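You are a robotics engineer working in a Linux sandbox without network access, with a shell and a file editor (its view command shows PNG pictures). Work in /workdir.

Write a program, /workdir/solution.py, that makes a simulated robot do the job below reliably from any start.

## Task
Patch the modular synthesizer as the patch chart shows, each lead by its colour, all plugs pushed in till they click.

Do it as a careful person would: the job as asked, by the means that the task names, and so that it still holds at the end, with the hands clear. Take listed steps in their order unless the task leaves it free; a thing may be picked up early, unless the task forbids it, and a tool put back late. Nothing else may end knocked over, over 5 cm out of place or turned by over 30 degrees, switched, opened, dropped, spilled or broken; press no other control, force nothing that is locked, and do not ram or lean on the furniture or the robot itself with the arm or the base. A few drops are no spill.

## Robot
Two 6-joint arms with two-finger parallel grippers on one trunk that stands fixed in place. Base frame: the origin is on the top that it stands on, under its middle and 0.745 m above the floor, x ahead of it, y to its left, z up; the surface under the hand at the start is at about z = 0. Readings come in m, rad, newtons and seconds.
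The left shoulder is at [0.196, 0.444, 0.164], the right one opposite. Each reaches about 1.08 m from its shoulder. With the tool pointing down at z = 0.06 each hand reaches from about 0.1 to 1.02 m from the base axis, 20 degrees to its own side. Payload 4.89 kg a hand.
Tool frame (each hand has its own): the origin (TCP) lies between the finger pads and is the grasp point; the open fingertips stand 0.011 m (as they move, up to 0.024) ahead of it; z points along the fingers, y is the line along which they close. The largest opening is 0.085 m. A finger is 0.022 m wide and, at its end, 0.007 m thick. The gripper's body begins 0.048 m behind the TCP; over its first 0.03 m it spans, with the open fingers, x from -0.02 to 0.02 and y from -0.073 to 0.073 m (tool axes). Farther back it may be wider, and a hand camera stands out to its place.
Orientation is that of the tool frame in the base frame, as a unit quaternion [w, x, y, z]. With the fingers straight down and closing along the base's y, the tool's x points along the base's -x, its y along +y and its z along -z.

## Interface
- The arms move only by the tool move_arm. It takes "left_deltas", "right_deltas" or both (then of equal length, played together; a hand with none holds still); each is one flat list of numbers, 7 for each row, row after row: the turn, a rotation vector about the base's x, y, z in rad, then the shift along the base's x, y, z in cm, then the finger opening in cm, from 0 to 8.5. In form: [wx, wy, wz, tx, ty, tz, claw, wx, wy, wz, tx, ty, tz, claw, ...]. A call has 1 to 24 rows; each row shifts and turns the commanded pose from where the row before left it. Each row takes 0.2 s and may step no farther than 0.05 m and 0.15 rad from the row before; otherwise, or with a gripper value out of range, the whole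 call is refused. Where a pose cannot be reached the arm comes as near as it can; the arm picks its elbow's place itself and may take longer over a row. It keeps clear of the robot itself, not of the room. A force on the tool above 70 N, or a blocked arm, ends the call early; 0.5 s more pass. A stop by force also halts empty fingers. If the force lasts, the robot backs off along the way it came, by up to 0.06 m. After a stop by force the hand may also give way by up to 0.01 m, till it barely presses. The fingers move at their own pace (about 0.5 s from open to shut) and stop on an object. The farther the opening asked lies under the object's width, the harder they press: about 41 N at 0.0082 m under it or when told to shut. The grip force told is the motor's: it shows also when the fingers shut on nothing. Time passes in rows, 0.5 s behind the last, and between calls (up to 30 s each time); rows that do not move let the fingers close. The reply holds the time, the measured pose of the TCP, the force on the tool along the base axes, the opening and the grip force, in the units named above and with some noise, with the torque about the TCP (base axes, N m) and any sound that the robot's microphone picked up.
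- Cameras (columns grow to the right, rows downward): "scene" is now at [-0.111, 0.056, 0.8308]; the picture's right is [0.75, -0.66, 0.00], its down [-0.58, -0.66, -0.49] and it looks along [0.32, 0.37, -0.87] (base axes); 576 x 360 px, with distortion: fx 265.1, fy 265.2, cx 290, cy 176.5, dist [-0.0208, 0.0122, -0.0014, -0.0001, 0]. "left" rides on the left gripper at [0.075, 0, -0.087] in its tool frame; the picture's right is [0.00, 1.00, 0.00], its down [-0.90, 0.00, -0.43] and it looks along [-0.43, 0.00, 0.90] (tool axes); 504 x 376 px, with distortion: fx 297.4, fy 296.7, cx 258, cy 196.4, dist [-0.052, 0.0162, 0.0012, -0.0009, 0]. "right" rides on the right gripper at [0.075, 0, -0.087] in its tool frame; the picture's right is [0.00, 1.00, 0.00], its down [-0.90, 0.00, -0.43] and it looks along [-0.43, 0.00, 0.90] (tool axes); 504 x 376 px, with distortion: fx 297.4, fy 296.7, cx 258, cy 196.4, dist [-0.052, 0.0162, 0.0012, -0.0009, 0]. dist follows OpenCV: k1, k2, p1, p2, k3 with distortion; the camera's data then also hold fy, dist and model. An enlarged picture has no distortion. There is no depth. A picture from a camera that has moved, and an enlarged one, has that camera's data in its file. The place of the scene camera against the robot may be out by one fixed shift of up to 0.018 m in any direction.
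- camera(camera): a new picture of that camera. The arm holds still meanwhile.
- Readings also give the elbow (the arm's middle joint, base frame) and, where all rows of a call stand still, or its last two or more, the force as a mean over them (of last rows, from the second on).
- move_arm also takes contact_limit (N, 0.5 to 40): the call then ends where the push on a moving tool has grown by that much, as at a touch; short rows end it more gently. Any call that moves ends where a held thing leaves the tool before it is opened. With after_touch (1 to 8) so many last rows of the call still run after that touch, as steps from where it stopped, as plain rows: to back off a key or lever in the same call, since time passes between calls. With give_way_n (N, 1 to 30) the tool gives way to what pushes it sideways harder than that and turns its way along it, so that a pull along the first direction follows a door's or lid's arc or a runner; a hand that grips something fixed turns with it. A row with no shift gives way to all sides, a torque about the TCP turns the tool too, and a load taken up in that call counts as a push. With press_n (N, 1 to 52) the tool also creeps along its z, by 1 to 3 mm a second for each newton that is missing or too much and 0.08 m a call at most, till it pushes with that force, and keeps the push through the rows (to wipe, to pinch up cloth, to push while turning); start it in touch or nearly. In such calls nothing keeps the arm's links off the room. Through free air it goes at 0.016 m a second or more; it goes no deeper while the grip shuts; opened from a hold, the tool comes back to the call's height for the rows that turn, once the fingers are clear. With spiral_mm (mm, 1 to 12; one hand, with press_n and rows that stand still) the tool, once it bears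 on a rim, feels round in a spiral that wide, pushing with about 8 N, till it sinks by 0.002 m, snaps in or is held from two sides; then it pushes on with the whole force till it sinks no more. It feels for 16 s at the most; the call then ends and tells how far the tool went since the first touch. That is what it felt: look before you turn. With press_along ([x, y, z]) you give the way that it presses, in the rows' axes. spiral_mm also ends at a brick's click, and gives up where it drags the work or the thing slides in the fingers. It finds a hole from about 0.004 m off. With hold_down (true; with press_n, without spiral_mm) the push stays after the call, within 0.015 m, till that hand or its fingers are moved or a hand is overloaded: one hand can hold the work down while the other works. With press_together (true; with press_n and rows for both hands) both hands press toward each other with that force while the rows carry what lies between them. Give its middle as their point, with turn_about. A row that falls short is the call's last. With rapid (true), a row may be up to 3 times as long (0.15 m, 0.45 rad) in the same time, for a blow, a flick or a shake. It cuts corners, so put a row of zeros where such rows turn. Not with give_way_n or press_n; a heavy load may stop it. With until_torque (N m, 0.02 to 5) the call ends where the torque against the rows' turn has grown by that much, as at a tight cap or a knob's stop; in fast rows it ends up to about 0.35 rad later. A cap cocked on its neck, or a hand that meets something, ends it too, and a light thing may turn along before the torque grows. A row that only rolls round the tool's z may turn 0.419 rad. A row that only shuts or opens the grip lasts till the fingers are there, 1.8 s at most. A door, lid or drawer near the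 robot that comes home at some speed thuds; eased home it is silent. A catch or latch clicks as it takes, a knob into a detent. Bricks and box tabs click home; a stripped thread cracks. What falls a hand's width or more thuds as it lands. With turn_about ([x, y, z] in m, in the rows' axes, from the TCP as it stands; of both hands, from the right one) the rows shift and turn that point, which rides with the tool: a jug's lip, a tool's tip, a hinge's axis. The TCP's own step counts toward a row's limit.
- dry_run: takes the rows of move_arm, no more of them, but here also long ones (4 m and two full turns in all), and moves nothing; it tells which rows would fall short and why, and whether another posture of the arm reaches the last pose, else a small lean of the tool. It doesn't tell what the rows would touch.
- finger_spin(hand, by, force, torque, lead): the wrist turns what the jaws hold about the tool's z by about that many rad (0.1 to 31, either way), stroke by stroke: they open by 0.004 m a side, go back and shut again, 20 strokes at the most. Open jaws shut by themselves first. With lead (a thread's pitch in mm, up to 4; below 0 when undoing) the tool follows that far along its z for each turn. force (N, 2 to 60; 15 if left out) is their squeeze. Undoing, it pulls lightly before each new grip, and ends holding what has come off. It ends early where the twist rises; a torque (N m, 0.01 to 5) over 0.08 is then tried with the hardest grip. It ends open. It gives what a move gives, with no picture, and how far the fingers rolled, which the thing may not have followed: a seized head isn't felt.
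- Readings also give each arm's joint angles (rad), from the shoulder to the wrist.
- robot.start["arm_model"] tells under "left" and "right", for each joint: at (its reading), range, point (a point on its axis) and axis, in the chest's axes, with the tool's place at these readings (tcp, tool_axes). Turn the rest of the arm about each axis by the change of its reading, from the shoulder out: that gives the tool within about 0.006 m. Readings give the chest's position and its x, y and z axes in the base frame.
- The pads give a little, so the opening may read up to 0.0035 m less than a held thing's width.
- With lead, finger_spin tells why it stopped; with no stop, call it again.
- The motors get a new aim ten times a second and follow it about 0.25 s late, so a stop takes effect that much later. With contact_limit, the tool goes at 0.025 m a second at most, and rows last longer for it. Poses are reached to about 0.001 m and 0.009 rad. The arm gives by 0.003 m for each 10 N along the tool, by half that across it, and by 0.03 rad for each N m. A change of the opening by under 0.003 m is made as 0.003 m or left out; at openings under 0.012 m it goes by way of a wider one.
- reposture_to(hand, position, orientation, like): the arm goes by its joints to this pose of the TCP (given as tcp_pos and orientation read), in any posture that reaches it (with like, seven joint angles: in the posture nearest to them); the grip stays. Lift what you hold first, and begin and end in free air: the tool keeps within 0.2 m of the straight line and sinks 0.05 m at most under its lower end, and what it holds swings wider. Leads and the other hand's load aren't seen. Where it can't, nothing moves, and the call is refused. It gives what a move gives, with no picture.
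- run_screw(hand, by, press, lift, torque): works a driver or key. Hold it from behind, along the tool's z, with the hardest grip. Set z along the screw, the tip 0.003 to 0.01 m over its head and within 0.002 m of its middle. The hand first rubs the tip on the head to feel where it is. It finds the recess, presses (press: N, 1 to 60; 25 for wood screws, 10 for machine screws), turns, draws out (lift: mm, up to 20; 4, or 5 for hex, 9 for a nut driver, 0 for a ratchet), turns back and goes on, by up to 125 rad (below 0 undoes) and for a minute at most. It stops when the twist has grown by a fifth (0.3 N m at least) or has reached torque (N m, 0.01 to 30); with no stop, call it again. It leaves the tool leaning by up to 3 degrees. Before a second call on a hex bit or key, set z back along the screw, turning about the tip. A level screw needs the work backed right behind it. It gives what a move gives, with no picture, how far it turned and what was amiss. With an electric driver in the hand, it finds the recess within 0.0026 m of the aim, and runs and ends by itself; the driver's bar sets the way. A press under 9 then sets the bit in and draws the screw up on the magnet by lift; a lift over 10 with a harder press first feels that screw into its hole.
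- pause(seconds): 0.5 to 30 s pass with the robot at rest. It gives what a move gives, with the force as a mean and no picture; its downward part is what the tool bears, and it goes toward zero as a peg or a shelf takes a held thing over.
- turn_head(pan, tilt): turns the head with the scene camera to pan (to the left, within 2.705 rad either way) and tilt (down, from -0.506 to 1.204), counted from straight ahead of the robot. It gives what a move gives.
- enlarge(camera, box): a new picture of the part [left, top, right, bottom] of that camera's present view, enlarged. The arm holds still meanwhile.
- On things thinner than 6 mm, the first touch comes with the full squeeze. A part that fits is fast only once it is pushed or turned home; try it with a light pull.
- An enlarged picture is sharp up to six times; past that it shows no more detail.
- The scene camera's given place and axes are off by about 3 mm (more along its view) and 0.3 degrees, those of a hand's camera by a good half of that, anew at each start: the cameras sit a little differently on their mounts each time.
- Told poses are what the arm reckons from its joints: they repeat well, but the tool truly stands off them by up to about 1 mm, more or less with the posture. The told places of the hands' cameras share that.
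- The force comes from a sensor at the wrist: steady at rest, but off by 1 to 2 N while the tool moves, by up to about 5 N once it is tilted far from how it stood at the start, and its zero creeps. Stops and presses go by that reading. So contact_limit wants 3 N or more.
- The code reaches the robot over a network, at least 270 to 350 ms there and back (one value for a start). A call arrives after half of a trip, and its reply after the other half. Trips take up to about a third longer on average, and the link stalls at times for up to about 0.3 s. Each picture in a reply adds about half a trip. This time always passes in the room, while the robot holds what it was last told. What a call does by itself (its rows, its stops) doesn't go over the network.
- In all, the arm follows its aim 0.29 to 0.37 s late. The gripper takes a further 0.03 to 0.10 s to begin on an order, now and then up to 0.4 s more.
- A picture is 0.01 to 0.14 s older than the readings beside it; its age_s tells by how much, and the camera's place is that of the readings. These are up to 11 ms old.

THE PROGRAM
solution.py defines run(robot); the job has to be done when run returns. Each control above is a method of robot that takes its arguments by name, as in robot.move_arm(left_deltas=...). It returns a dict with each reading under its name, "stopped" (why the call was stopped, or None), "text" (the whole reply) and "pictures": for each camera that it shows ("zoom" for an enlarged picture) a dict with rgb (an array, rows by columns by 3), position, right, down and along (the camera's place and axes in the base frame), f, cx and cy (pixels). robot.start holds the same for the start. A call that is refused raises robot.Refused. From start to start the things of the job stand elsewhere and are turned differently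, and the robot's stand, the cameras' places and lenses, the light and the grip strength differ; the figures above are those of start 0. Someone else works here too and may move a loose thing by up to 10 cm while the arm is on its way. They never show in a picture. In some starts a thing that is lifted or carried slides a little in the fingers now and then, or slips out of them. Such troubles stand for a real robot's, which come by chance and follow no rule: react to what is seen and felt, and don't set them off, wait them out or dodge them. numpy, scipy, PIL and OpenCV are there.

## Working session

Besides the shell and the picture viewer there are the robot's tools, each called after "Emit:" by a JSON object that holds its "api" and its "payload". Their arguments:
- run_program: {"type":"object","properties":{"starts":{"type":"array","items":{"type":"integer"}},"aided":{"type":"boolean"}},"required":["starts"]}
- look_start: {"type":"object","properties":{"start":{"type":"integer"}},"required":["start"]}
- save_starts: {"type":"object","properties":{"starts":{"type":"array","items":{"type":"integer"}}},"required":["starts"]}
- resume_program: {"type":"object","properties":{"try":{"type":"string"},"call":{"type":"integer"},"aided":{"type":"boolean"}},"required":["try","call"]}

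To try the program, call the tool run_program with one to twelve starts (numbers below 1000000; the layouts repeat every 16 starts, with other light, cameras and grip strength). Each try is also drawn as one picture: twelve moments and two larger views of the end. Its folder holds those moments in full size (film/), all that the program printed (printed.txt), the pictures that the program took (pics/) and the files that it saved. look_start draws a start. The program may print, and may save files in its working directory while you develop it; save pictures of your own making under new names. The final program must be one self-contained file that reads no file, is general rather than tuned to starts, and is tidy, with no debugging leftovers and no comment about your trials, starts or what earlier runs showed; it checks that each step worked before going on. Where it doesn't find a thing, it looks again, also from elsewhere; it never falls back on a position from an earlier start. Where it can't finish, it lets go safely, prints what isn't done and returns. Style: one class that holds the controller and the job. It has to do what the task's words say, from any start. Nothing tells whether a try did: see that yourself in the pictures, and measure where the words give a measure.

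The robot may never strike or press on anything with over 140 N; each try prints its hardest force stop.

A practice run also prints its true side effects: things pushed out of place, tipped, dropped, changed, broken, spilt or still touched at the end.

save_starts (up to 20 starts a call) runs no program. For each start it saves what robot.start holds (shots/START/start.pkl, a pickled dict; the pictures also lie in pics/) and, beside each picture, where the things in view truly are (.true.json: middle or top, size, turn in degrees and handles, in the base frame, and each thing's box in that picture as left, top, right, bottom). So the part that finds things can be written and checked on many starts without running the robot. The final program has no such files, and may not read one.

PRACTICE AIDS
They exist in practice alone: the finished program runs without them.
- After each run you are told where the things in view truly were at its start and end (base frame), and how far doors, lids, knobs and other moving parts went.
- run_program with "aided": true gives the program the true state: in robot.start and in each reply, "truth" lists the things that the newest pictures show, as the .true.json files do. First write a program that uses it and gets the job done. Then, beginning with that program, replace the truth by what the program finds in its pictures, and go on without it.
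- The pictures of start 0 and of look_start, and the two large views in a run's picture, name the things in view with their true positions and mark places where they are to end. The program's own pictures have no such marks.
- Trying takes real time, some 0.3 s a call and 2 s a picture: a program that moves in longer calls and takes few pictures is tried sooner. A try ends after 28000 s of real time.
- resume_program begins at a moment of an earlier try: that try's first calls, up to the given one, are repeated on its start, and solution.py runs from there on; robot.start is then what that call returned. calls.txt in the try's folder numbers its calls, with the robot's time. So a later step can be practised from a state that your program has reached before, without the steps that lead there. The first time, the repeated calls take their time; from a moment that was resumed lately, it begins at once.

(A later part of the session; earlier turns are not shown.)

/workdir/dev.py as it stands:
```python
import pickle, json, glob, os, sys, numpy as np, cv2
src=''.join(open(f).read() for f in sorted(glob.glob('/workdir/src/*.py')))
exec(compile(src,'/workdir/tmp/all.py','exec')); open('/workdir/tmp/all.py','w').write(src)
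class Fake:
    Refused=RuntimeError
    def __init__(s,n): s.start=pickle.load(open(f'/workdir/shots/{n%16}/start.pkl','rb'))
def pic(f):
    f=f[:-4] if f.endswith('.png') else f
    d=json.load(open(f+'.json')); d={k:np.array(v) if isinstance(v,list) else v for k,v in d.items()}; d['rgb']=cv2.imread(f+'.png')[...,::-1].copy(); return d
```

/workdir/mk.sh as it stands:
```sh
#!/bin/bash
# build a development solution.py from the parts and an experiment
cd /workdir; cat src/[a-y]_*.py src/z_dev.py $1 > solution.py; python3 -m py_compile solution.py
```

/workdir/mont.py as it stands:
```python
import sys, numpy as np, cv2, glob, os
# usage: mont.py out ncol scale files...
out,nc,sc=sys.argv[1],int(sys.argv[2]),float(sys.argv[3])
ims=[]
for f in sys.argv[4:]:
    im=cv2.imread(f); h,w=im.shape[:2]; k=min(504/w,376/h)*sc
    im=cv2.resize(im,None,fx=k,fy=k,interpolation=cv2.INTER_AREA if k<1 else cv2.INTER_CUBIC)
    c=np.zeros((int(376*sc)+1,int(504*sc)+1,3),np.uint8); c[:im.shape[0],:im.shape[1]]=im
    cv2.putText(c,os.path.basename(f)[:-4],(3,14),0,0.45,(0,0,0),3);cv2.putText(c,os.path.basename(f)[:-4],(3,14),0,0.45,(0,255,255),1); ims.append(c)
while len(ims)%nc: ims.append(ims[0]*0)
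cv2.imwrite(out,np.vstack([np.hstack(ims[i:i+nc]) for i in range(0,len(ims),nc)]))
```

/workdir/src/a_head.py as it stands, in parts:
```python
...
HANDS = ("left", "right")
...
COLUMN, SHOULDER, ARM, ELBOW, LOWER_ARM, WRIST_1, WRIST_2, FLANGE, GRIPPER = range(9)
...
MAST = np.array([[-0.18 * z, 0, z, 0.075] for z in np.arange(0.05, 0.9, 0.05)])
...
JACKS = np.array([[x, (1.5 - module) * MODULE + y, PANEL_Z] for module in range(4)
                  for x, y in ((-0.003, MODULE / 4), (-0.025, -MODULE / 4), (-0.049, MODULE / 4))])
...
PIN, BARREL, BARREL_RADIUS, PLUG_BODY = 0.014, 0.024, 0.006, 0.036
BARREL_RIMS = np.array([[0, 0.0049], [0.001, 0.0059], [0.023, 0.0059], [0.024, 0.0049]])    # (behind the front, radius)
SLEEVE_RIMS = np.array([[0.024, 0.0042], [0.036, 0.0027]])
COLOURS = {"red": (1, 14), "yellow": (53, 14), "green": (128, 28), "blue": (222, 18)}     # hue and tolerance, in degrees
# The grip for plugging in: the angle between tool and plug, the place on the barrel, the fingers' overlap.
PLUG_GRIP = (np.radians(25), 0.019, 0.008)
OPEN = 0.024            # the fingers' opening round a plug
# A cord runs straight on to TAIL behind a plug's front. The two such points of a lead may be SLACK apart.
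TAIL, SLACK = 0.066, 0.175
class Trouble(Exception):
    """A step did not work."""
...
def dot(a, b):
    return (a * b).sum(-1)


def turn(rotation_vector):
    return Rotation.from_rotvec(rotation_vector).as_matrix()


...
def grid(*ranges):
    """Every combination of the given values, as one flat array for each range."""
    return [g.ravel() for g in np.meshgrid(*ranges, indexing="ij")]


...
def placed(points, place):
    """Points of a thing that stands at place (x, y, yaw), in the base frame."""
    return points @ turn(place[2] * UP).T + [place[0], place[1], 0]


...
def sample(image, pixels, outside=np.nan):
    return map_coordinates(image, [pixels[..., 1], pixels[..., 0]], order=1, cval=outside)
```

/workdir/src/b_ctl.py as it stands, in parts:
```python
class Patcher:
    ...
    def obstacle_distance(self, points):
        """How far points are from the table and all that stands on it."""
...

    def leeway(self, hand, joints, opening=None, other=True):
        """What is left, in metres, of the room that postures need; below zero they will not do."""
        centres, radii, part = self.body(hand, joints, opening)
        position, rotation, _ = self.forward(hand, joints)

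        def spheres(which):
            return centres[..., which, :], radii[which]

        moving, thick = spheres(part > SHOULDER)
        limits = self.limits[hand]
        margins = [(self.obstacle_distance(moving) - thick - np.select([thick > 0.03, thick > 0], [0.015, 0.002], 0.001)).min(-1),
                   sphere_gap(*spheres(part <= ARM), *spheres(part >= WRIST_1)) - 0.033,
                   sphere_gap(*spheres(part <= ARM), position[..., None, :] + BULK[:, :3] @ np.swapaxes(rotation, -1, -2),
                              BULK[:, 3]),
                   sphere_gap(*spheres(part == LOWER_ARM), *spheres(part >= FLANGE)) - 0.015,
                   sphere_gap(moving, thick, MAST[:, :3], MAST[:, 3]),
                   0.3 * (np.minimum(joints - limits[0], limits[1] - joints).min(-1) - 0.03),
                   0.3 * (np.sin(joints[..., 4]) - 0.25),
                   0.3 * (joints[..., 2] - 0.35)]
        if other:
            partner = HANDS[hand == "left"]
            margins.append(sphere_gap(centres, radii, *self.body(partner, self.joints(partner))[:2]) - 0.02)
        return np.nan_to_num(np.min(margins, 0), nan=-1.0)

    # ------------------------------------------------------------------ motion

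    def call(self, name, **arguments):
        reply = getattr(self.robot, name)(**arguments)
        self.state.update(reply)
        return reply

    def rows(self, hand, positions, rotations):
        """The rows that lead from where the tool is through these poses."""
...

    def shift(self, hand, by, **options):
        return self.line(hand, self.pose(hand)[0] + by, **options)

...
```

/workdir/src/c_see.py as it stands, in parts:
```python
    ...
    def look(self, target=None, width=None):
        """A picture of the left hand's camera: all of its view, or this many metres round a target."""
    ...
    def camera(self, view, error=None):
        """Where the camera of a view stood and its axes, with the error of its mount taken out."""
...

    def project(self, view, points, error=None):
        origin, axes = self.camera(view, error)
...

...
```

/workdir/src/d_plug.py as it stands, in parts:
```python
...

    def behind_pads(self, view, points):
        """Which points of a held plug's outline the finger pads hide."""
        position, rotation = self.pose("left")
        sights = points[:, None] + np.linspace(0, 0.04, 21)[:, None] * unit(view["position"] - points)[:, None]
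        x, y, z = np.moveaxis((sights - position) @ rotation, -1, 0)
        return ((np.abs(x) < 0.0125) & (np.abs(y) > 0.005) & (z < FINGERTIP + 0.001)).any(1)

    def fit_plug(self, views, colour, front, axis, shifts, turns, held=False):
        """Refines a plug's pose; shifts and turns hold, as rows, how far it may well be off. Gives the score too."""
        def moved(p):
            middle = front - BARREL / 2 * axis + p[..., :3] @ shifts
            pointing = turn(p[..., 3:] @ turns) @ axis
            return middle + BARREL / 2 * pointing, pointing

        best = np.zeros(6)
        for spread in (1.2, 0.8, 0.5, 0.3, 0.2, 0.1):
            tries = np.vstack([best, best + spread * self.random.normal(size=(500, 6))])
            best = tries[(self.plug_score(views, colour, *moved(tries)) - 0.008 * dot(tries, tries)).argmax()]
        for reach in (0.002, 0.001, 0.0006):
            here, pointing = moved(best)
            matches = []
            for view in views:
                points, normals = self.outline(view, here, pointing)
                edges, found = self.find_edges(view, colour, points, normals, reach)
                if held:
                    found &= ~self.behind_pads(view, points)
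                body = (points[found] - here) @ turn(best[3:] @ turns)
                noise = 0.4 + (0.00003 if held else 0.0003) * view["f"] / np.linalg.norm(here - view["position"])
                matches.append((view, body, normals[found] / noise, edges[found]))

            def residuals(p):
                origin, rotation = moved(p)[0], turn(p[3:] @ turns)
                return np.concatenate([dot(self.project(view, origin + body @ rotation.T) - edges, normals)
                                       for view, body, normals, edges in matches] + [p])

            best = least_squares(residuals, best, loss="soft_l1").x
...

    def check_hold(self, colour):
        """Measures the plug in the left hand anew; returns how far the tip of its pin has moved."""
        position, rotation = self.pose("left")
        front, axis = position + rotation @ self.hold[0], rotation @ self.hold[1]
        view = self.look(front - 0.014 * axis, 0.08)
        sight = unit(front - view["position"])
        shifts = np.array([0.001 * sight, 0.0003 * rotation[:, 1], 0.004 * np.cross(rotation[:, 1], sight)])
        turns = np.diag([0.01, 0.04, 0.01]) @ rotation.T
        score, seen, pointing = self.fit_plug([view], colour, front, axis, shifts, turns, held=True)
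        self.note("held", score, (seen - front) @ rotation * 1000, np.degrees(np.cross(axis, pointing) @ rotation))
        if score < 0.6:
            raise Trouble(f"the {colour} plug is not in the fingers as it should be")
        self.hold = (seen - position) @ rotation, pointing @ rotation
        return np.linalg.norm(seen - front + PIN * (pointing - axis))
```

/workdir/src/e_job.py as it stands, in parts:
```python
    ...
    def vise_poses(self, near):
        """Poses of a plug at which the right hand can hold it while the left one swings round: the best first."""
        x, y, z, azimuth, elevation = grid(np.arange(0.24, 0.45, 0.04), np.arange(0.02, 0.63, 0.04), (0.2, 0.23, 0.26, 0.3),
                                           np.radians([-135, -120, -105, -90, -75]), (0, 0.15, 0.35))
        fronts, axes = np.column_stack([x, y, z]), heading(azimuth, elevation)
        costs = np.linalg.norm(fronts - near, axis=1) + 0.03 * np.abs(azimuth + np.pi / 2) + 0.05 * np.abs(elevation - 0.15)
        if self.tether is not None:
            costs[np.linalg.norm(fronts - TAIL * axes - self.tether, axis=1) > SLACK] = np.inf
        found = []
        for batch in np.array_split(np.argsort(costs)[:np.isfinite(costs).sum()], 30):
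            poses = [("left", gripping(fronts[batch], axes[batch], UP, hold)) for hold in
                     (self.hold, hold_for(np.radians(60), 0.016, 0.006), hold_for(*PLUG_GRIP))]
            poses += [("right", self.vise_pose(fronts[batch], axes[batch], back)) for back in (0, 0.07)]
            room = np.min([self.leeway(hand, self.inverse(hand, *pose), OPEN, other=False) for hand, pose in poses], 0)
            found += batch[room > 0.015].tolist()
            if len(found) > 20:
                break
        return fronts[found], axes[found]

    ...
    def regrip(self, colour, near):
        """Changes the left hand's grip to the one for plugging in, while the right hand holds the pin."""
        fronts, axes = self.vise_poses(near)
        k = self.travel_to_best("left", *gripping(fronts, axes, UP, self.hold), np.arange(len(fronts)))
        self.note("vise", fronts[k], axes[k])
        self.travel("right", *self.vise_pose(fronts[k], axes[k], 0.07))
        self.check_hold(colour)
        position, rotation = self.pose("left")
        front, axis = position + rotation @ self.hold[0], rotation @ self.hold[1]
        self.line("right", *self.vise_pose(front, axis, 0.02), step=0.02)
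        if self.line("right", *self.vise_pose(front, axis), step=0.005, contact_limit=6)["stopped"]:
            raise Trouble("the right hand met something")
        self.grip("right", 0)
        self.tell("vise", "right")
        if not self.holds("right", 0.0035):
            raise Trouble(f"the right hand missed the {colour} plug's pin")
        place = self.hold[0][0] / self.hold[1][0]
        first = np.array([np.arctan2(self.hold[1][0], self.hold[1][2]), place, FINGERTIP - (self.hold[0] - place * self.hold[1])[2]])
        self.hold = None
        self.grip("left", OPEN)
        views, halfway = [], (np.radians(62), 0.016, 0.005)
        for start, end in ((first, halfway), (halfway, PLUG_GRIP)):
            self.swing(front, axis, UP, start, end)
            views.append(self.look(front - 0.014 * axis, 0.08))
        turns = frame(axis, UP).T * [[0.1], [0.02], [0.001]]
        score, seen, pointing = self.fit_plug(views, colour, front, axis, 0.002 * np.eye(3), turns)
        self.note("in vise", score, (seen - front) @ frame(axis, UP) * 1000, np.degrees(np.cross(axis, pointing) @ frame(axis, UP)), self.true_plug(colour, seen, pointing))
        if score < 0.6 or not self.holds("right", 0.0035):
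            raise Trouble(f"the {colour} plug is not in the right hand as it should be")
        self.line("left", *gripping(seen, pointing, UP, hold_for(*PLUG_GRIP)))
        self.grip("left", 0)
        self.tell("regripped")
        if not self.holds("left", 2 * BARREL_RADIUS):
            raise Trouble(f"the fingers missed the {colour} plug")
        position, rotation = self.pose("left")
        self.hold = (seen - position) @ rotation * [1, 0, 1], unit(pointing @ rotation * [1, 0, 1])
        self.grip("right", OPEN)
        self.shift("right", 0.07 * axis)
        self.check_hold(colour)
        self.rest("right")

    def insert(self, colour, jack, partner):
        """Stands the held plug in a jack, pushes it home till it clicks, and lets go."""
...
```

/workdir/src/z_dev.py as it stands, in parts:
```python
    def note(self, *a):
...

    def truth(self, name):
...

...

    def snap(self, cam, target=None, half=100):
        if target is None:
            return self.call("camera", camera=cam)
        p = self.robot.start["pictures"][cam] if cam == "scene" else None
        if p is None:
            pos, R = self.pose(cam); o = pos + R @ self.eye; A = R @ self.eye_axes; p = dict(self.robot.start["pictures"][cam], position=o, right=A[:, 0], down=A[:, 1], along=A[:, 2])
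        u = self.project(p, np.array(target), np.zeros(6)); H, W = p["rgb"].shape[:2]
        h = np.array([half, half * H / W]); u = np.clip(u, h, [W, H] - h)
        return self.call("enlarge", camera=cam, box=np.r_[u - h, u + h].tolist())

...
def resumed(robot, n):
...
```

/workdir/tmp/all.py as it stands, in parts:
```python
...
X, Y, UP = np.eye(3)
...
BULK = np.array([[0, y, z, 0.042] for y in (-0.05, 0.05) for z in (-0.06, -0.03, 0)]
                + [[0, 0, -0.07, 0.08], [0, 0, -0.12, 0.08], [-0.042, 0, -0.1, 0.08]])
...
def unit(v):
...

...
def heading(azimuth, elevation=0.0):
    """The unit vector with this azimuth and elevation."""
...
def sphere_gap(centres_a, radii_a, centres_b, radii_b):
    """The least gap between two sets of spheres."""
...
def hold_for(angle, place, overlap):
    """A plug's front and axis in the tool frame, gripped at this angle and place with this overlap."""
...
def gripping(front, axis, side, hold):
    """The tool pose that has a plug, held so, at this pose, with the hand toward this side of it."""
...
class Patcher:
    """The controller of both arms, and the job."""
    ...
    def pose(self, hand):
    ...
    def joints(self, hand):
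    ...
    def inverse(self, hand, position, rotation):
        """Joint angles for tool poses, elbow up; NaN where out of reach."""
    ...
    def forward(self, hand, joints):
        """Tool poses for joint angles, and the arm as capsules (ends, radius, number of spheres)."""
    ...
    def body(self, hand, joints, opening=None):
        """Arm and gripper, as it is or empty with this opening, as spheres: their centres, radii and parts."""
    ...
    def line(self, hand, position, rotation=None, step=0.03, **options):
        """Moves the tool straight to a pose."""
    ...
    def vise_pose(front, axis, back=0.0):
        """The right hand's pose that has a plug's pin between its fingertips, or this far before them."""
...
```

```bash
cd /workdir; tail -n +46 runs/014_start4/log.txt | cut -c1-200; tail -8 runs/014_start6/calls.txt | cut -c1-250; ls runs/014_start1/pics | grep png | tr '\n' ' '
```

```text
[208] pick [90.  0.] 0.0046 1.0 [-0.1925  0.5615  0.0009]
[214] gripped [0.3406 0.7008 0.0261] F [0.2, 0.1, 0.4] T [-0.01, -0.01, 0.01] gap 0.012 29.1 []
[223] vise [0.32 0.62 0.26] [ 0.     -0.9888  0.1494]
[228] held 1.0 [ 0.2716  0.1248 -0.2169] [-0.     -0.3724 -0.0139]
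[233] vise [0.3201 0.5918 0.2635] F [1.0, 1.7, -0.8] T [0.09, -0.05, 0.14] gap 0.0037 23.9 []
[239] in vise 1.0 [ 0.3772  0.1641 -0.3958] [ 0.1598  0.4408 -0.    ] ('true-est', [0.8, -0.2, -1.0], 'tilt', 99, 99)
[242] regripped [0.3202 0.6557 0.2604] F [-0.7, 0.6, -2.2] T [-0.27, -0.05, 0.06] gap 0.012 29.2 []
[245] held 0.9725 [ 0.6855  0.3847 -0.389 ] [ 0.3288  0.6181 -0.1532]
[255] side -42.0 outward 12.8149
[255] panel [297.1812 372.8912 -64.9575] 4 4 0.0
[257] held 0.9991 [-0.4406 -0.0293 -0.3567] [-0.5249 -4.301   0.2212]
[259] hover [0.2784 0.4696 0.055 ] ('true-est', [-0.4, 1.4, -1.0], 'tilt', 5, 0)
[262] entered 0.0081 [0.2812 0.4666 0.0977] F [1.3, 0.0, 0.0] T [-0.01, 0.05, 0.0] gap 0.012 29.5 ["stopped in row 12 (left hand): the force on the tool changed by as much as was asked; the commanded 
[264] pressed 20 {} 0.0036 [0.2823 0.4663 0.0931] F [-1.2, -4.8, 14.8] T [-0.12, 0.24, 0.04] gap 0.012 28.8 []
[267] pressed 35 {} -0.0045 [0.2825 0.4661 0.085 ] F [-4.5, -9.0, 31.5] T [-0.18, 0.4, 0.08] gap 0.012 28.8 ['heard: snap']
[271] left it [0.3035 0.4475 0.1488] F [1.0, 0.2, -0.2] T [-0.04, 0.14, 0.02] gap 0.0237 0.1 []
[272] ===== yellow 6 [0.29668120983973495, 0.3728197950598564, -0.0649574999490462] [0.5368398064190323, 0.4824838739640666, -0.03242634015954636] [-0.0002713730224079797, 0.0008272734270732957, -0.00
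[277] spotted [(np.float64(0.98), [0.327, 0.695, 0.006])]
[284] measured 1.0 [0.3268 0.6956 0.0066] [-0.1055  0.9583 -0.2654] ('true-est', [0.1, -0.0, -0.5], 'tilt', 75, 75)
[294] pick [82.  0.] 0.006 1.0 [-0.3055  0.5152 -0.0035]
[300] gripped [0.3271 0.6864 0.0279] F [-0.1, -0.2, 0.1] T [0.01, -0.02, 0.0] gap 0.012 29.2 []
[309] vise [0.28 0.46 0.23] [ 0.     -0.9888  0.1494]
[314] held 1.0 [ 2.3931  0.1533 -4.6327] [ 0.0307 -1.8446 -0.2182]
[318] vise [0.2801 0.3629 0.2449] F [1.1, 1.7, -0.6] T [0.06, -0.05, 0.17] gap 0.0 23.5 []
[318] TROUBLE the right hand missed the yellow plug's pin
42 59.3 s dry_run
43 65.0 s move_arm
44 65.3 s enlarge
45 67.2 s move_arm
46 68.3 s move_arm
47 70.1 s move_arm
48 70.4 s enlarge
49 70.9 s camera
000_left.png 000_right.png 000_scene.png 008_zoom.png 009_zoom.png 013_zoom.png 016_zoom.png 020_zoom.png 023_zoom.png 027_zoom.png 030_zoom.png 034_zoom.png 038_zoom.png 043_zoom.png 055_zoom.png 062_zoom.png 065_zoom.png 071_zoom.png 078_zoom.png 080_zoom.png 093_left.png 097_zoom.png 100_zoom.png 104_zoom.png 107_zoom.png 116_zoom.png 117_right.png 
```

```bash
cd /workdir; P=runs/014_start1/pics; Q=runs/014_start4/pics; python3 mont.py tmp/a.png 4 0.7 $P/055_zoom.png $P/062_zoom.png $P/065_zoom.png $P/071_zoom.png $P/078_zoom.png $P/080_zoom.png $P/093_left.png $P/100_zoom.png $P/116_zoom.png $(ls $Q/*.png | tail -3)
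```

```text
(no output)
```

View /workdir/tmp/a.png

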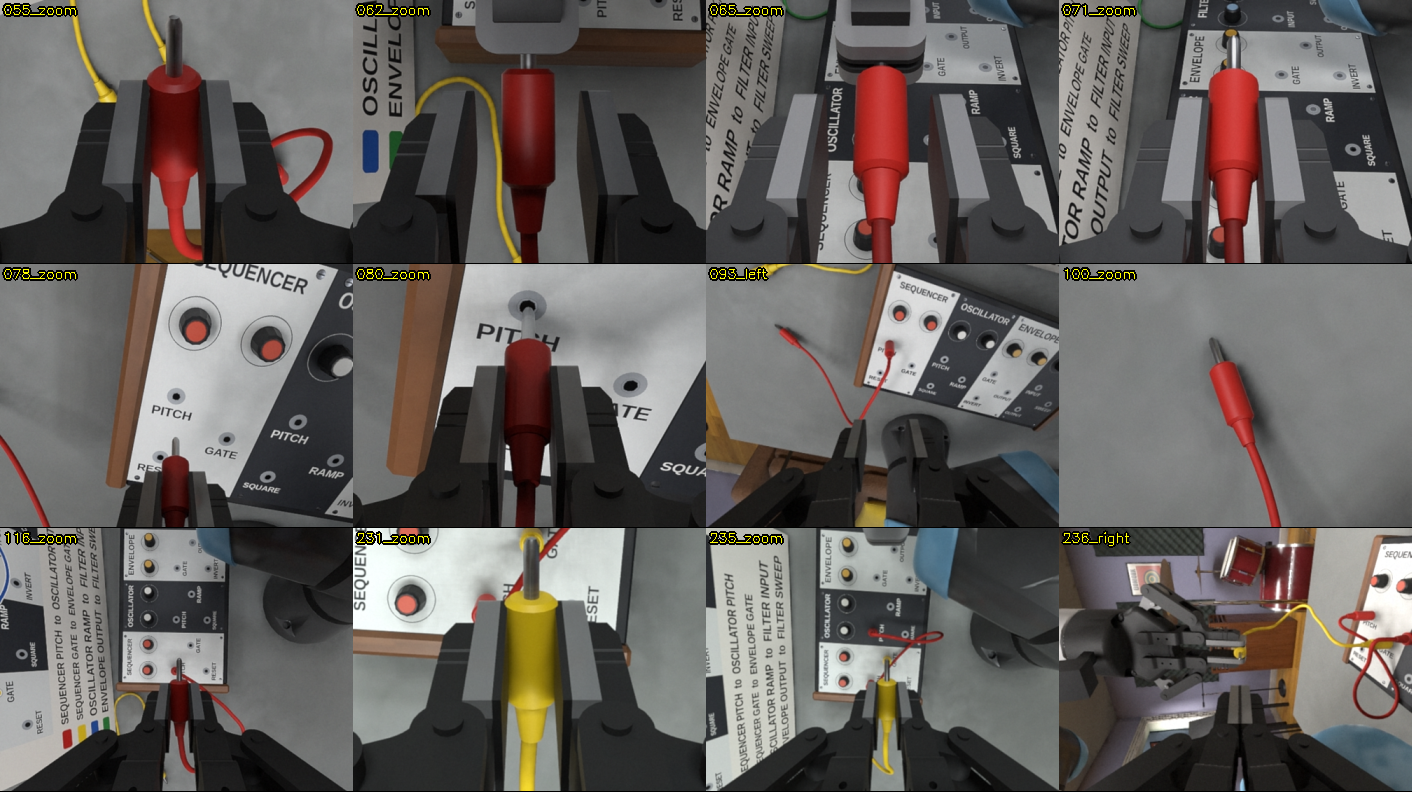

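```bash
cd /workdir; cat > exp6.py <<'E'
def run(robot):
    c=resumed(robot,6); c.synth=np.array([0.26338,0.4699,0.25786]); c.chart=np.array([0.511,0.3968,0.048])
    front=np.array([0.24,0.62,0.26]); axis=unit(np.array([0.2559,-0.9551,0.1494]))
    print(c.pose('right')[0],c.vise_pose(front,axis,0.07)[0],c.joints('right'),c.joints('left'))
    r=c.line("right", *c.vise_pose(front, axis, 0.02), step=0.02); print([l for l in r['text'].split('\n') if not l.startswith(('left','right','chest','head'))],c.pose('right')[0],c.vise_pose(front,axis,0.02)[0])
    r=c.line("right", *c.vise_pose(front, axis), step=0.005, contact_limit=6); print([l for l in r['text'].split('\n') if not l.startswith(('left','right','chest','head'))],c.pose('right')[0],c.joints('right'),[k for k in r if not k.startswith(('left','right'))])
    c.snap('right'); c.look()
E
./mk.sh exp6.py
```

```text
(no output)
```

Emit:
{"api": "resume_program", "payload": {"try": "014_start6", "call": 44}}

```text
start 6: the program ran to its end; ended at 69 s after 4 calls; force stops 0; side effects: modlead red b is still touched; picture: runs/015_start6/film.png
truly, at the start (base frame, m): red synthesizer lead middle [0.091, 0.71, 0.003]; red jack plug middle [0.112, 0.804, 0.006], turned 153.0 degrees; yellow synthesizer lead middle [0.346, 0.701, 0.003]; yellow jack plug middle [0.315, 0.793, 0.006], turned -177.0 degrees; yellow jack plug middle [0.367, 0.796, 0.006], turned -176.0 degrees; blue synthesizer lead middle [0.1, 0.186, 0.003]; green synthesizer lead middle [0.343, 0.194, 0.003]; modular synthesizer middle [0.265, 0.47, 0.034], turned -75.0 degrees; patch chart middle [0.512, 0.398, 0.133], turned -88.0 degrees; longest diffuser block middle [0.315, -0.075, 0.048], turned -90.0 degrees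; medium diffuser block middle [0.39, -0.15, 0.026], turned -90.0 degrees; long diffuser block middle [0.24, -0.075, 0.037], turned -90.0 degrees; medium diffuser block middle [0.315, -0.15, 0.026], turned -90.0 degrees; long diffuser block middle [0.39, -0.225, 0.037], turned -90.0 degrees; long diffuser block middle [0.24, -0.15, 0.037], turned -90.0 degrees; medium diffuser block middle [0.315, -0.225, 0.026], turned -90.0 degrees
truly, at the end (base frame, m): red synthesizer lead middle [0.178, 0.715, 0.151]; red jack plug middle [0.148, 0.798, 0.019], turned -46.0 degrees; red jack plug middle [0.237, 0.631, 0.258], turned -77.0 degrees; yellow synthesizer lead middle [0.346, 0.701, 0.003]; yellow jack plug middle [0.315, 0.793, 0.006], turned -177.0 degrees; yellow jack plug middle [0.367, 0.796, 0.006], turned -176.0 degrees; blue synthesizer lead middle [0.1, 0.186, 0.003]; green synthesizer lead middle [0.343, 0.194, 0.003]; modular synthesizer middle [0.265, 0.47, 0.034], turned -75.0 degrees; patch chart middle [0.512, 0.398, 0.133], turned -88.0 degrees
[0.2647 0.5254 0.2755] [0.2652 0.5259 0.2747] [ 1.037  1.059  0.927  3.344  0.789 -1.728] [-1.447 -0.545  2.107  1.417  1.513  0.382]
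['time: 67.1'] [0.2543 0.5689 0.2676] [0.2524 0.5737 0.2672]
['time: 68.3'] [0.2544 0.5689 0.2678] [ 1.075  1.189  0.682  3.229  0.817 -1.716] ['stopped', 'text', 'time', 'chest position', 'chest axes', 'pictures']
```

```bash
cd /workdir; python3 - <<'E'
from dev import *
c=Patcher(Fake(6))
def rep(ql,qr):
    Cl,rl,pl=c.body('left',ql,0.012); Cr,rr,pr=c.body('right',qr,0.024); p,R,_=c.forward('right',qr)
    B=p+BULK[:,:3]@R.T
    print('bulk vs left parts',[round(float(sphere_gap(B,BULK[:,3],Cl[pl==k],rl[pl==k])),3) for k in range(8)])
    for j in range(4,9): print(j,[round(float(sphere_gap(Cr[pr==j],rr[pr==j],Cl[pl==k],rl[pl==k])),3) for k in range(9)])
rep(np.array([-1.447,-0.545,2.107,1.417,1.513,0.382]),np.array([1.075,1.189,0.682,3.229,0.817,-1.716]))
def case(V,az,ang,back):
    a=heading(np.radians(az),0.15); V=np.array(V); h=hold_for(np.radians(ang),0.013,0.005)
    print(V,az,ang,back); ql=c.inverse('left',*gripping(V,a,UP,h)); qr=c.inverse('right',*c.vise_pose(V,a,back)); print(ql,qr); rep(ql,qr)
case([0.28,0.46,0.23],-90,82,0.07)
case([0.28,0.54,0.23],-90,74,0.07)
case([0.32,0.5,0.23],-90,90,0.0)
E
```

```text
bulk vs left parts [0.065, -0.004, -0.008, 0.239, 0.179, 0.136, 0.133, 0.041]
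4 [0.285, 0.151, 0.156, 0.211, 0.308, 0.42, 0.411, 0.403, 0.337]
5 [0.166, 0.035, 0.043, 0.275, 0.333, 0.348, 0.341, 0.323, 0.258]
6 [0.158, 0.026, 0.036, 0.208, 0.264, 0.266, 0.256, 0.265, 0.196]
7 [0.147, 0.049, 0.038, 0.199, 0.247, 0.209, 0.203, 0.171, 0.106]
8 [0.124, 0.049, 0.047, 0.278, 0.219, 0.166, 0.163, 0.101, 0.031]
[0.28 0.46 0.23] -90 82 0.07
[-1.081  -0.6957  2.2314  1.2785  1.436   0.4723] [ 0.9557  0.7529  1.657   3.7977  0.9636 -1.676 ]
bulk vs left parts [0.102, -0.015, -0.033, 0.19, 0.207, 0.154, 0.152, 0.084]
4 [0.386, 0.256, 0.239, 0.223, 0.37, 0.473, 0.464, 0.446, 0.382]
5 [0.272, 0.153, 0.146, 0.277, 0.375, 0.406, 0.398, 0.374, 0.31]
6 [0.265, 0.148, 0.111, 0.205, 0.31, 0.332, 0.322, 0.324, 0.255]
7 [0.193, 0.072, 0.056, 0.203, 0.281, 0.258, 0.251, 0.224, 0.159]
8 [0.148, 0.02, 0.028, 0.242, 0.252, 0.205, 0.199, 0.13, 0.076]
[0.28 0.54 0.23] -90 74 0.07
[-1.2552 -0.4461  2.1237  1.2672  1.4413  0.2886] [ 1.0276  0.8847  1.3809  3.6616  1.0343 -1.6608]
bulk vs left parts [0.062, -0.037, -0.065, 0.198, 0.206, 0.167, 0.165, 0.099]
4 [0.326, 0.201, 0.213, 0.247, 0.36, 0.493, 0.485, 0.455, 0.39]
5 [0.21, 0.098, 0.104, 0.291, 0.372, 0.429, 0.422, 0.388, 0.319]
6 [0.204, 0.094, 0.068, 0.202, 0.295, 0.357, 0.349, 0.341, 0.275]
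7 [0.151, 0.036, 0.018, 0.2, 0.275, 0.28, 0.274, 0.24, 0.178]
8 [0.119, 0.001, -0.005, 0.239, 0.246, 0.222, 0.218, 0.141, 0.076]
[0.32 0.5  0.23] -90 90 0.0
[-0.9477 -0.5768  2.2026  1.5036  1.4835  0.6178] [ 0.9999  0.9814  1.2113  3.5857  1.0071 -1.6665]
bulk vs left parts [0.085, -0.008, 0.016, 0.286, 0.195, 0.14, 0.131, 0.028]
4 [0.338, 0.19, 0.223, 0.256, 0.403, 0.408, 0.399, 0.369, 0.305]
5 [0.219, 0.071, 0.108, 0.349, 0.385, 0.343, 0.336, 0.302, 0.238]
6 [0.212, 0.065, 0.096, 0.284, 0.313, 0.259, 0.251, 0.241, 0.173]
7 [0.173, 0.06, 0.084, 0.278, 0.272, 0.206, 0.202, 0.15, 0.088]
8 [0.145, 0.048, 0.075, 0.336, 0.233, 0.167, 0.165, 0.086, 0.006]
```

```bash
cd /workdir && python3 - <<'E'
def sub(f,a,b):
    s=open(f).read(); assert s.count(a)==1,(f,a,s.count(a)); open(f,'w').write(s.replace(a,b))
A,B,C,D,J='src/a_head.py','src/b_ctl.py','src/c_see.py','src/d_plug.py','src/e_job.py'
s=open(B).read()
i=s.index('    def leeway('); j=s.index('    # ------------------------------------------------------------------ motion')
s=s[:i]+'''    def bulk(self, hand, joints):
        position, rotation, _ = self.forward(hand, joints)
        return position[..., None, :] + BULK[:, :3] @ np.swapaxes(rotation, -1, -2), BULK[:, 3]

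    def leeway(self, hand, joints, opening=None, partner=None):
        """What is left, in metres, of the room that postures need; below zero they will not do.

        With postures of the other arm given as partner, the two grippers are meant to meet.
        """
        centres, radii, part = self.body(hand, joints, opening)
        other = HANDS[hand == "left"]
        posture = self.joints(other) if partner is None else partner
        others, other_radii, other_part = self.body(other, posture)

        def own(which):
            return centres[..., which, :], radii[which]

        def foreign(which):
            return others[..., which, :], other_radii[which]

        moving, thick = own(part > SHOULDER)
        clearance = np.select([thick > 0.03, thick > 0], [0.015, 0.002], 0.001)
        low, high = self.limits[hand]
        margins = [(self.obstacle_distance(moving) - thick - clearance).min(-1),
                   sphere_gap(moving, thick, MAST[:, :3], MAST[:, 3]),
                   sphere_gap(*own(part <= ARM), *own(part >= WRIST_1)) - 0.033,
                   sphere_gap(*own(part <= ARM), *self.bulk(hand, joints)),
                   sphere_gap(*own(part == LOWER_ARM), *own(part >= FLANGE)) - 0.015,
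                   sphere_gap(*own(part < GRIPPER), others, other_radii) - 0.035,
                   sphere_gap(*own(part < FLANGE), *self.bulk(other, posture)),
                   sphere_gap(*foreign(other_part < FLANGE), *self.bulk(hand, joints)),
                   0.3 * (np.minimum(joints - low, high - joints).min(-1) - 0.03),
                   0.3 * (np.sin(joints[..., 4]) - 0.25),
                   0.3 * (joints[..., 2] - 0.35)]
        if partner is None:
            margins.append(sphere_gap(*own(part == GRIPPER), others, other_radii) - 0.02)
        return np.nan_to_num(np.min(margins, 0), nan=-1.0)

'''+s[j:]
s=s.replace('''    def shift(self''','''    def reach(self, hand, position, rotation=None, **options):
        """Moves the tool straight to a pose at which it has to arrive."""
        reply = self.line(hand, position, rotation, **options)
        if reply["stopped"] or np.linalg.norm(self.pose(hand)[0] - position) > 0.004:
            raise Trouble(f"the {hand} hand was held up")

    def shift(self''')
open(B,'w').write(s)
sub(J,'''            poses = [("left", gripping(fronts[batch], axes[batch], UP, hold)) for hold in
                     (self.hold, hold_for(np.radians(60), 0.016, 0.006), hold_for(*PLUG_GRIP))]
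            poses += [("right", self.vise_pose(fronts[batch], axes[batch], back)) for back in (0, 0.07)]
            room = np.min([self.leeway(hand, self.inverse(hand, *pose), OPEN, other=False) for hand, pose in poses], 0)
            found += batch[room > 0.015].tolist()
''','''            for hold, back in checks:
                left = self.inverse("left", *gripping(fronts[batch], axes[batch], UP, hold))
                right = self.inverse("right", *self.vise_pose(fronts[batch], axes[batch], back))
                batch = batch[np.minimum(self.leeway("left", left, OPEN, right), self.leeway("right", right, OPEN, left)) > 0.008]
            found += batch.tolist()
''')
sub(J,'''        found = []
        for batch in''','''        halfway, last = hold_for(*HALFWAY_GRIP), hold_for(*PLUG_GRIP)
        checks = [(self.hold, 0), (last, 0), (halfway, 0), (self.hold, 0.06), (last, 0.06)]
        found = []
        for batch in''')
sub(J,'''np.arange(0.24, 0.45, 0.04), np.arange(0.02, 0.63, 0.04), (0.2, 0.23, 0.26, 0.3),
                                           np.radians([-135, -120, -105, -90, -75]), (0, 0.15, 0.35))''','''np.arange(0.24, 0.47, 0.02), np.arange(0.02, 0.66, 0.03), np.arange(0.18, 0.31, 0.03),
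                                           np.radians([-135, -120, -105, -90, -80, -70]), (0, 0.15, 0.35))''')
sub(J,'[:np.isfinite(costs).sum()], 30)','[:np.isfinite(costs).sum()], 100)')
sub(J,'''        views, halfway = [], (np.radians(62), 0.016, 0.005)
        for start, end in ((first, halfway), (halfway, PLUG_GRIP)):''','''        views = []
        for start, end in ((first, HALFWAY_GRIP), (HALFWAY_GRIP, PLUG_GRIP)):''')
sub(J,'self.vise_pose(fronts[k], axes[k], 0.07)','self.vise_pose(fronts[k], axes[k], 0.06)')
sub(J,'self.shift("right", 0.07 * axis)','self.shift("right", 0.06 * axis)')
sub(J,'''        self.line("right", *self.vise_pose(front, axis, 0.02), step=0.02)
        if self.line("right", *self.vise_pose(front, axis), step=0.005, contact_limit=6)["stopped"]:
            raise Trouble("the right hand met something")
''','''        self.reach("right", *self.vise_pose(front, axis, 0.02), step=0.02)
        self.reach("right", *self.vise_pose(front, axis), step=0.005, contact_limit=6)
''')
sub(A,'''PLUG_GRIP = (np.radians(25), 0.019, 0.008)
''','''PLUG_GRIP, HALFWAY_GRIP = (np.radians(25), 0.019, 0.008), (np.radians(62), 0.016, 0.005)
''')
s=open(D).read()
i=s.index('    def behind_pads'); j=s.index('    def fit_plug'); s=s[:i]+s[j:]
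s=s.replace('shifts, turns, held=False)','shifts, turns)').replace('''                if held:
                    found &= ~self.behind_pads(view, points)
''','').replace('(0.00003 if held else 0.0003)','0.00015')
i=s.index('    def check_hold(')
s=s[:i]+'''    def fit_hold(self, view, colour):
        """Fits the held plug to its width between the fingers: the misfit, how far it has slid and by what it has turned."""
        position, rotation = self.pose("left")
        eye = (self.camera(view)[0] - position) @ rotation
        front, axis = self.hold
        middle = front - BARREL / 2 * axis
        span = np.linalg.norm((middle - eye)[::2])
        sight = unit((middle - eye) * [1, 0, 1])
        along, aside = np.arange(-0.03, 0.026, 0.00025), np.arange(0, 0.0054, 0.0001)
        rays = span * sight + along[:, None] * np.cross(Y, sight)
        points = eye * [1, 0, 1] + rays[:, None, None] + np.outer([1, -1], aside)[..., None] * Y
        tint = sample(self.tint(view, colour), self.project(view, position + points @ rotation.T), 0)
        widths = np.minimum.accumulate(tint, -1).sum(-1).mean(-1) * 0.0001
        rims = np.vstack([BARREL_RIMS[:-1], SLEEVE_RIMS + [1e-6, 0], [[PLUG_BODY + 2e-6, 0.002]]])
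        offsets = np.linspace(-1, 1, 17) * BARREL_RADIUS
        slide = tilt = 0
        for step in (0.001, 0.00015):
            slides, tilts = grid(slide + step * np.arange(-10, 11), tilt + 50 * step * np.arange(-8, 9))
            axes = turn(tilts[:, None] * Y) @ axis
            fronts = front + slides[:, None] * np.cross(Y, sight) - eye
            normals = np.cross(Y, axes)
            depth = (dot(fronts, normals)[:, None, None] + offsets) / (normals @ rays.T)[..., None]
            back = dot(fronts, axes)[:, None, None] - depth * (axes @ rays.T)[..., None]
            model = (np.sqrt(np.maximum(np.interp(back, *rims.T, left=0) ** 2 - offsets ** 2, 0)) / depth).max(-1)
            counted = back[..., 8] < PLUG_BODY + 0.003
            misfit = np.where(counted, np.minimum(np.abs(np.minimum(model, aside[-1]) - widths), 0.0015), 0.0003).mean(1)
            best = (misfit + 0.0002 * tilts ** 2).argmin()
            slide, tilt = slides[best], tilts[best]
        self.profile = widths, model[best]
        return misfit[best], slide * np.cross(Y, sight), tilt

    def check_hold(self, colour):
        """Measures the plug in the left hand anew; returns how far the tip of its pin has moved."""
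        position, rotation = self.pose("left")
        front, axis = self.hold
        view = self.look(position + rotation @ (front - 0.014 * axis), 0.085)
        misfit, slide, tilt = self.fit_hold(view, colour)
        self.note("held", misfit * 1000, slide * 1000, np.degrees(tilt), self.true_hold(colour))
        self.keep(view, colour)
        if misfit > 0.0008:
            raise Trouble(f"the {colour} plug is not in the fingers as it should be")
        if np.linalg.norm(slide) > 0.0012 or abs(tilt) > 0.12:
            self.hold = front + slide, turn(tilt * Y) @ axis
        return np.linalg.norm(self.hold[0] - front + PIN * (self.hold[1] - axis))

'''
open(D,'w').write(s)
s=open('src/z_dev.py').read()
s=s.replace('''    def snap(''','''    def true_hold(self, colour):
        T = self.truth(colour + " jack plug")
        if not T: return None
        p, R = self.pose("left"); m = self.hold[0] - 0.011 * self.hold[1]
        e = [(np.array(t["centre"]) - p) @ R - m for t in T]; k = np.argmin(np.linalg.norm(e, axis=1))
        return "true-est(tool)", (e[k] * 1000).round(1).tolist(), "tilt", T[k]["tilt"], round(float(np.degrees(np.arccos(-(R @ self.hold[1])[2]))))

    def keep(self, view, colour):
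        self.kept = getattr(self, "kept", 0) + 1
        pickle.dump((colour, {k: v for k, v in view.items() if k not in COLOURS}, self.pose("left"), self.hold, self.eye_error, self.white, self.true_hold(colour)), open(f"held{self.kept:02d}.pkl", "wb"))

    def snap(''')
open('src/z_dev.py','w').write(s)
E
cat > tmp/t3.py <<'E'
import sys,time; sys.path.insert(0,'/workdir')
from dev import *
import matplotlib; matplotlib.use('Agg'); import matplotlib.pyplot as plt
c=Patcher(Fake(1)); c.eye_error=np.array([0.4846,0.4003,1.9836,-0.6161,0.8967,-3.6338])/1000
fig,ax=plt.subplots(4,1,figsize=(12,9))
for a,(f,h) in zip(ax,(('055',hold_for(np.pi/2,0.013,0.0046)),('065',hold_for(*PLUG_GRIP)),('071',hold_for(*PLUG_GRIP)),('080',hold_for(*PLUG_GRIP)))):
    v=pic(f'runs/014_start1/pics/{f}_zoom');R=np.column_stack([v['right'],v['down'],v['along']])@c.eye_axes.T;P=v['position']-R@c.eye;c.pose=lambda h:(P,R)
    c.hold=h; t=time.time(); r=c.fit_hold(v,'red'); print(f,r[0]*1000,r[1]*1000,np.degrees(r[2]),time.time()-t); a.plot(np.array(c.profile).T*1000)
plt.savefig('tmp/a.png')
for s in (0,4,10,8,6):
    c=Patcher(Fake(s)); c.synth,c.chart,c.eye_error,c.white,log=pickle.load(open(f'runs/013_start{s}/log.pkl','rb')) if s!=6 else (np.array([0.26338,0.4699,0.25786]),np.array([0.511,0.3968,0.048]),0,0,0)
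    for j,end in ((0,1),(1,1),(9,-1),(10,-1)):
        for tied in (0,1)[j in (1,9):]:
            c.hold=hold_for(np.radians(75 if tied else 90),0.013,0.0046)
            c.tether=placed(JACKS[j],c.synth)+TAIL*UP if tied else None
            near = c.tether + 0.1 * UP if tied else placed(np.array([0.02, 0.27 * end, 0.25]), c.synth)
            t=time.time(); f,a=c.vise_poses(near); print(s,j,tied,near.round(2),len(f),f[:1],np.degrees(np.arctan2(a[:1,1],a[:1,0])),a[:1,2],round(time.time()-t,1))
E
python3 tmp/t3.py
```

```text
Traceback (most recent call last):
  File "/workdir/tmp/t3.py", line 3, in <module>
    import matplotlib; matplotlib.use('Agg'); import matplotlib.pyplot as plt
    ^^^^^^^^^^^^^^^^^
ModuleNotFoundError: No module named 'matplotlib'
```

View /workdir/tmp/a.png

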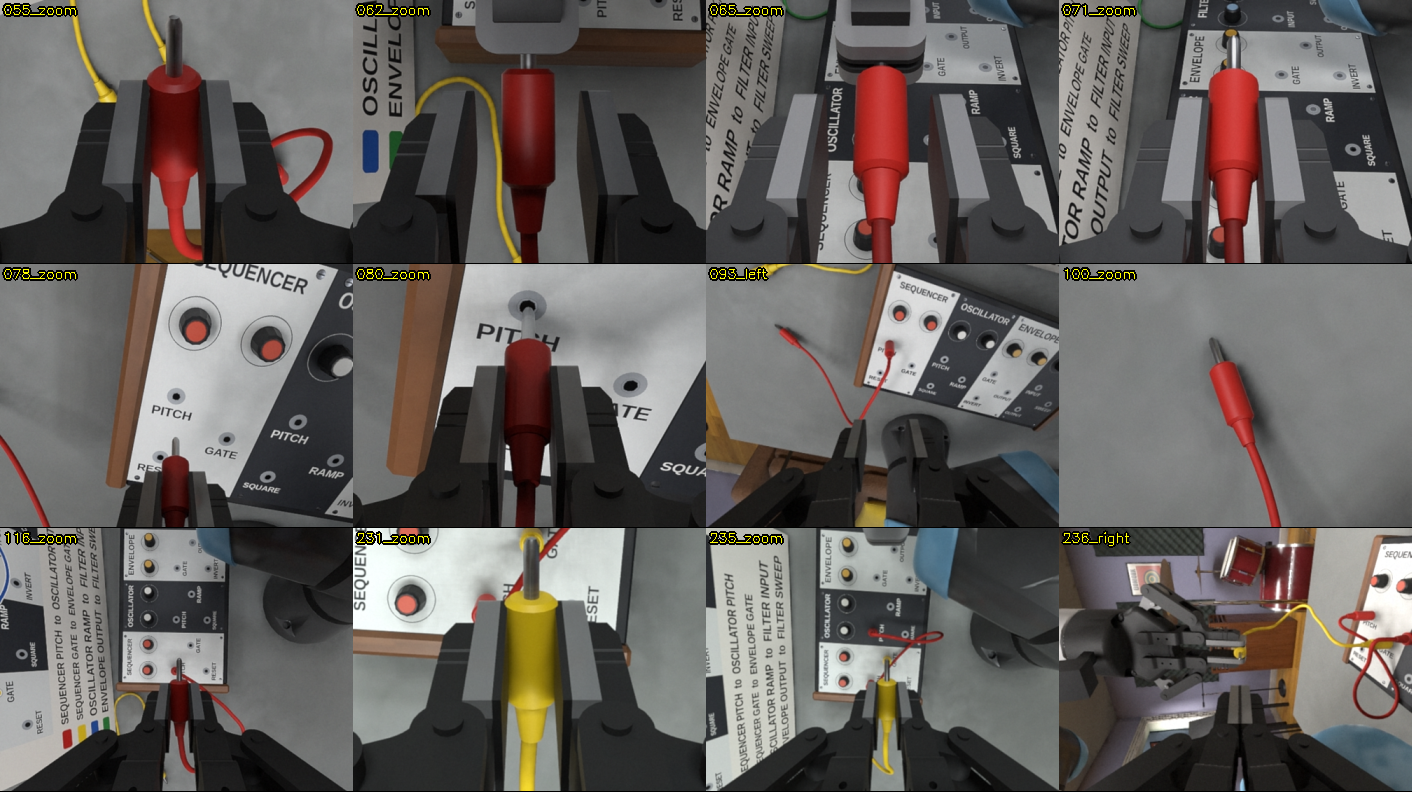

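```bash
cd /workdir && cat >> dev.py <<'E'
def plot(curves,w=600,h=150,top=0.0065):
    im=np.full((h,w,3),255,np.uint8)
    for k in range(7): cv2.line(im,(0,int(h-k*0.001/top*h)),(w,int(h-k*0.001/top*h)),(220,220,220))
    for cur,col in zip(curves,((0,0,255),(255,0,0))):
        cv2.polylines(im,[np.column_stack([np.linspace(0,w,len(cur)),h-2-np.array(cur)/top*h]).astype(np.int32)],False,col)
    return im
E
python3 - <<'E'
s=open('tmp/t3.py').read()
s=s.replace("import matplotlib; matplotlib.use('Agg'); import matplotlib.pyplot as plt\n","").replace("fig,ax=plt.subplots(4,1,figsize=(12,9))","ax=range(4);ims=[]").replace("a.plot(np.array(c.profile).T*1000)","ims.append(plot(c.profile,900))").replace("plt.savefig('tmp/a.png')","cv2.imwrite('tmp/a.png',np.vstack(ims))")
open('tmp/t3.py','w').write(s)
E
python3 tmp/t3.py
```

```text
055 0.1797036546933583 [-1.2762  0.     -0.8797] 4.440422912263881 0.09305977821350098
065 0.1686571606401598 [-0.2512  0.     -0.164 ] 6.445775195221763 0.05308055877685547
071 0.15388108518582144 [ 0.8375 -0.      0.5465] 7.734930234266114 0.055019378662109375
080 0.15540301158089176 [-0.1256  0.     -0.082 ] -9.883521966006702 0.05621838569641113
0 0 0 [0.33 0.68 0.25] 23 [[0.36 0.59 0.27]] [-80.] [0.1494] 0.8
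0 0 1 [0.29 0.55 0.22] 26 [[0.34 0.53 0.24]] [-70.] [0.1494] 0.9
0 1 1 [0.26 0.51 0.22] 27 [[0.32 0.47 0.24]] [-70.] [0.1494] 1.2
0 9 1 [0.25 0.32 0.22] 22 [[0.3  0.29 0.24]] [-105.] [0.1494] 0.8
0 10 0 [0.24 0.14 0.25] 49 [[0.24 0.14 0.24]] [-105.] [0.1494] 0.1
0 10 1 [0.22 0.29 0.22] 23 [[0.28 0.26 0.24]] [-120.] [0.1494] 0.8
4 0 0 [0.33 0.64 0.25] 24 [[0.36 0.56 0.27]] [-80.] [0.1494] 0.8
4 0 1 [0.3  0.51 0.22] 23 [[0.34 0.5  0.24]] [-70.] [0.1494] 0.5
4 1 1 [0.28 0.47 0.22] 21 [[0.32 0.47 0.24]] [-70.] [0.1494] 0.8
4 9 1 [0.29 0.28 0.22] 25 [[0.3  0.29 0.24]] [-105.] [0.1494] 0.2
4 10 0 [0.3  0.1  0.25] 86 [[0.3  0.11 0.24]] [-90.] [0.1494] 0.1
4 10 1 [0.26 0.24 0.22] 23 [[0.28 0.23 0.24]] [-105.] [0.1494] 0.3
10 0 0 [0.28 0.76 0.25] 25 [[0.36 0.59 0.27]] [-80.] [0.1494] 1.0
10 0 1 [0.26 0.62 0.22] 21 [[0.34 0.59 0.21]] [-70.] [0.3429] 1.5
10 1 1 [0.24 0.58 0.22] 23 [[0.34 0.56 0.24]] [-70.] [0.1494] 1.6
10 9 1 [0.26 0.39 0.22] 21 [[0.32 0.38 0.24]] [-90.] [0.1494] 1.0
10 10 0 [0.28 0.22 0.25] 56 [[0.3  0.2  0.24]] [-90.] [0.1494] 0.1
10 10 1 [0.24 0.35 0.22] 21 [[0.32 0.35 0.24]] [-90.] [0.1494] 1.0
8 0 0 [0.34 0.7  0.25] 29 [[0.36 0.59 0.24]] [-80.] [0.3429] 1.1
8 0 1 [0.31 0.56 0.22] 21 [[0.34 0.56 0.24]] [-70.] [0.3429] 0.7
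8 1 1 [0.29 0.53 0.22] 22 [[0.34 0.5  0.24]] [-70.] [0.1494] 0.8
8 9 1 [0.31 0.34 0.22] 26 [[0.32 0.35 0.24]] [-90.] [0.1494] 0.2
8 10 0 [0.33 0.16 0.25] 109 [[0.34 0.17 0.24]] [-90.] [0.1494] 0.2
8 10 1 [0.29 0.3  0.22] 21 [[0.3  0.29 0.24]] [-105.] [0.1494] 0.3
6 0 0 [0.21 0.74 0.25] 23 [[0.38 0.59 0.3 ]] [-80.] [0.3429] 1.7
6 0 1 [0.23 0.6  0.22] 21 [[0.34 0.53 0.27]] [-70.] [0.3429] 2.4
6 1 1 [0.21 0.56 0.22] 22 [[0.34 0.53 0.27]] [-70.] [0.3429] 2.0
6 9 1 [0.28 0.38 0.22] 23 [[0.32 0.38 0.24]] [-90.] [0.1494] 0.7
6 10 0 [0.35 0.21 0.25] 90 [[0.36 0.2  0.24]] [-90.] [0.1494] 0.1
6 10 1 [0.27 0.33 0.22] 21 [[0.32 0.35 0.24]] [-90.] [0.1494] 0.5
```

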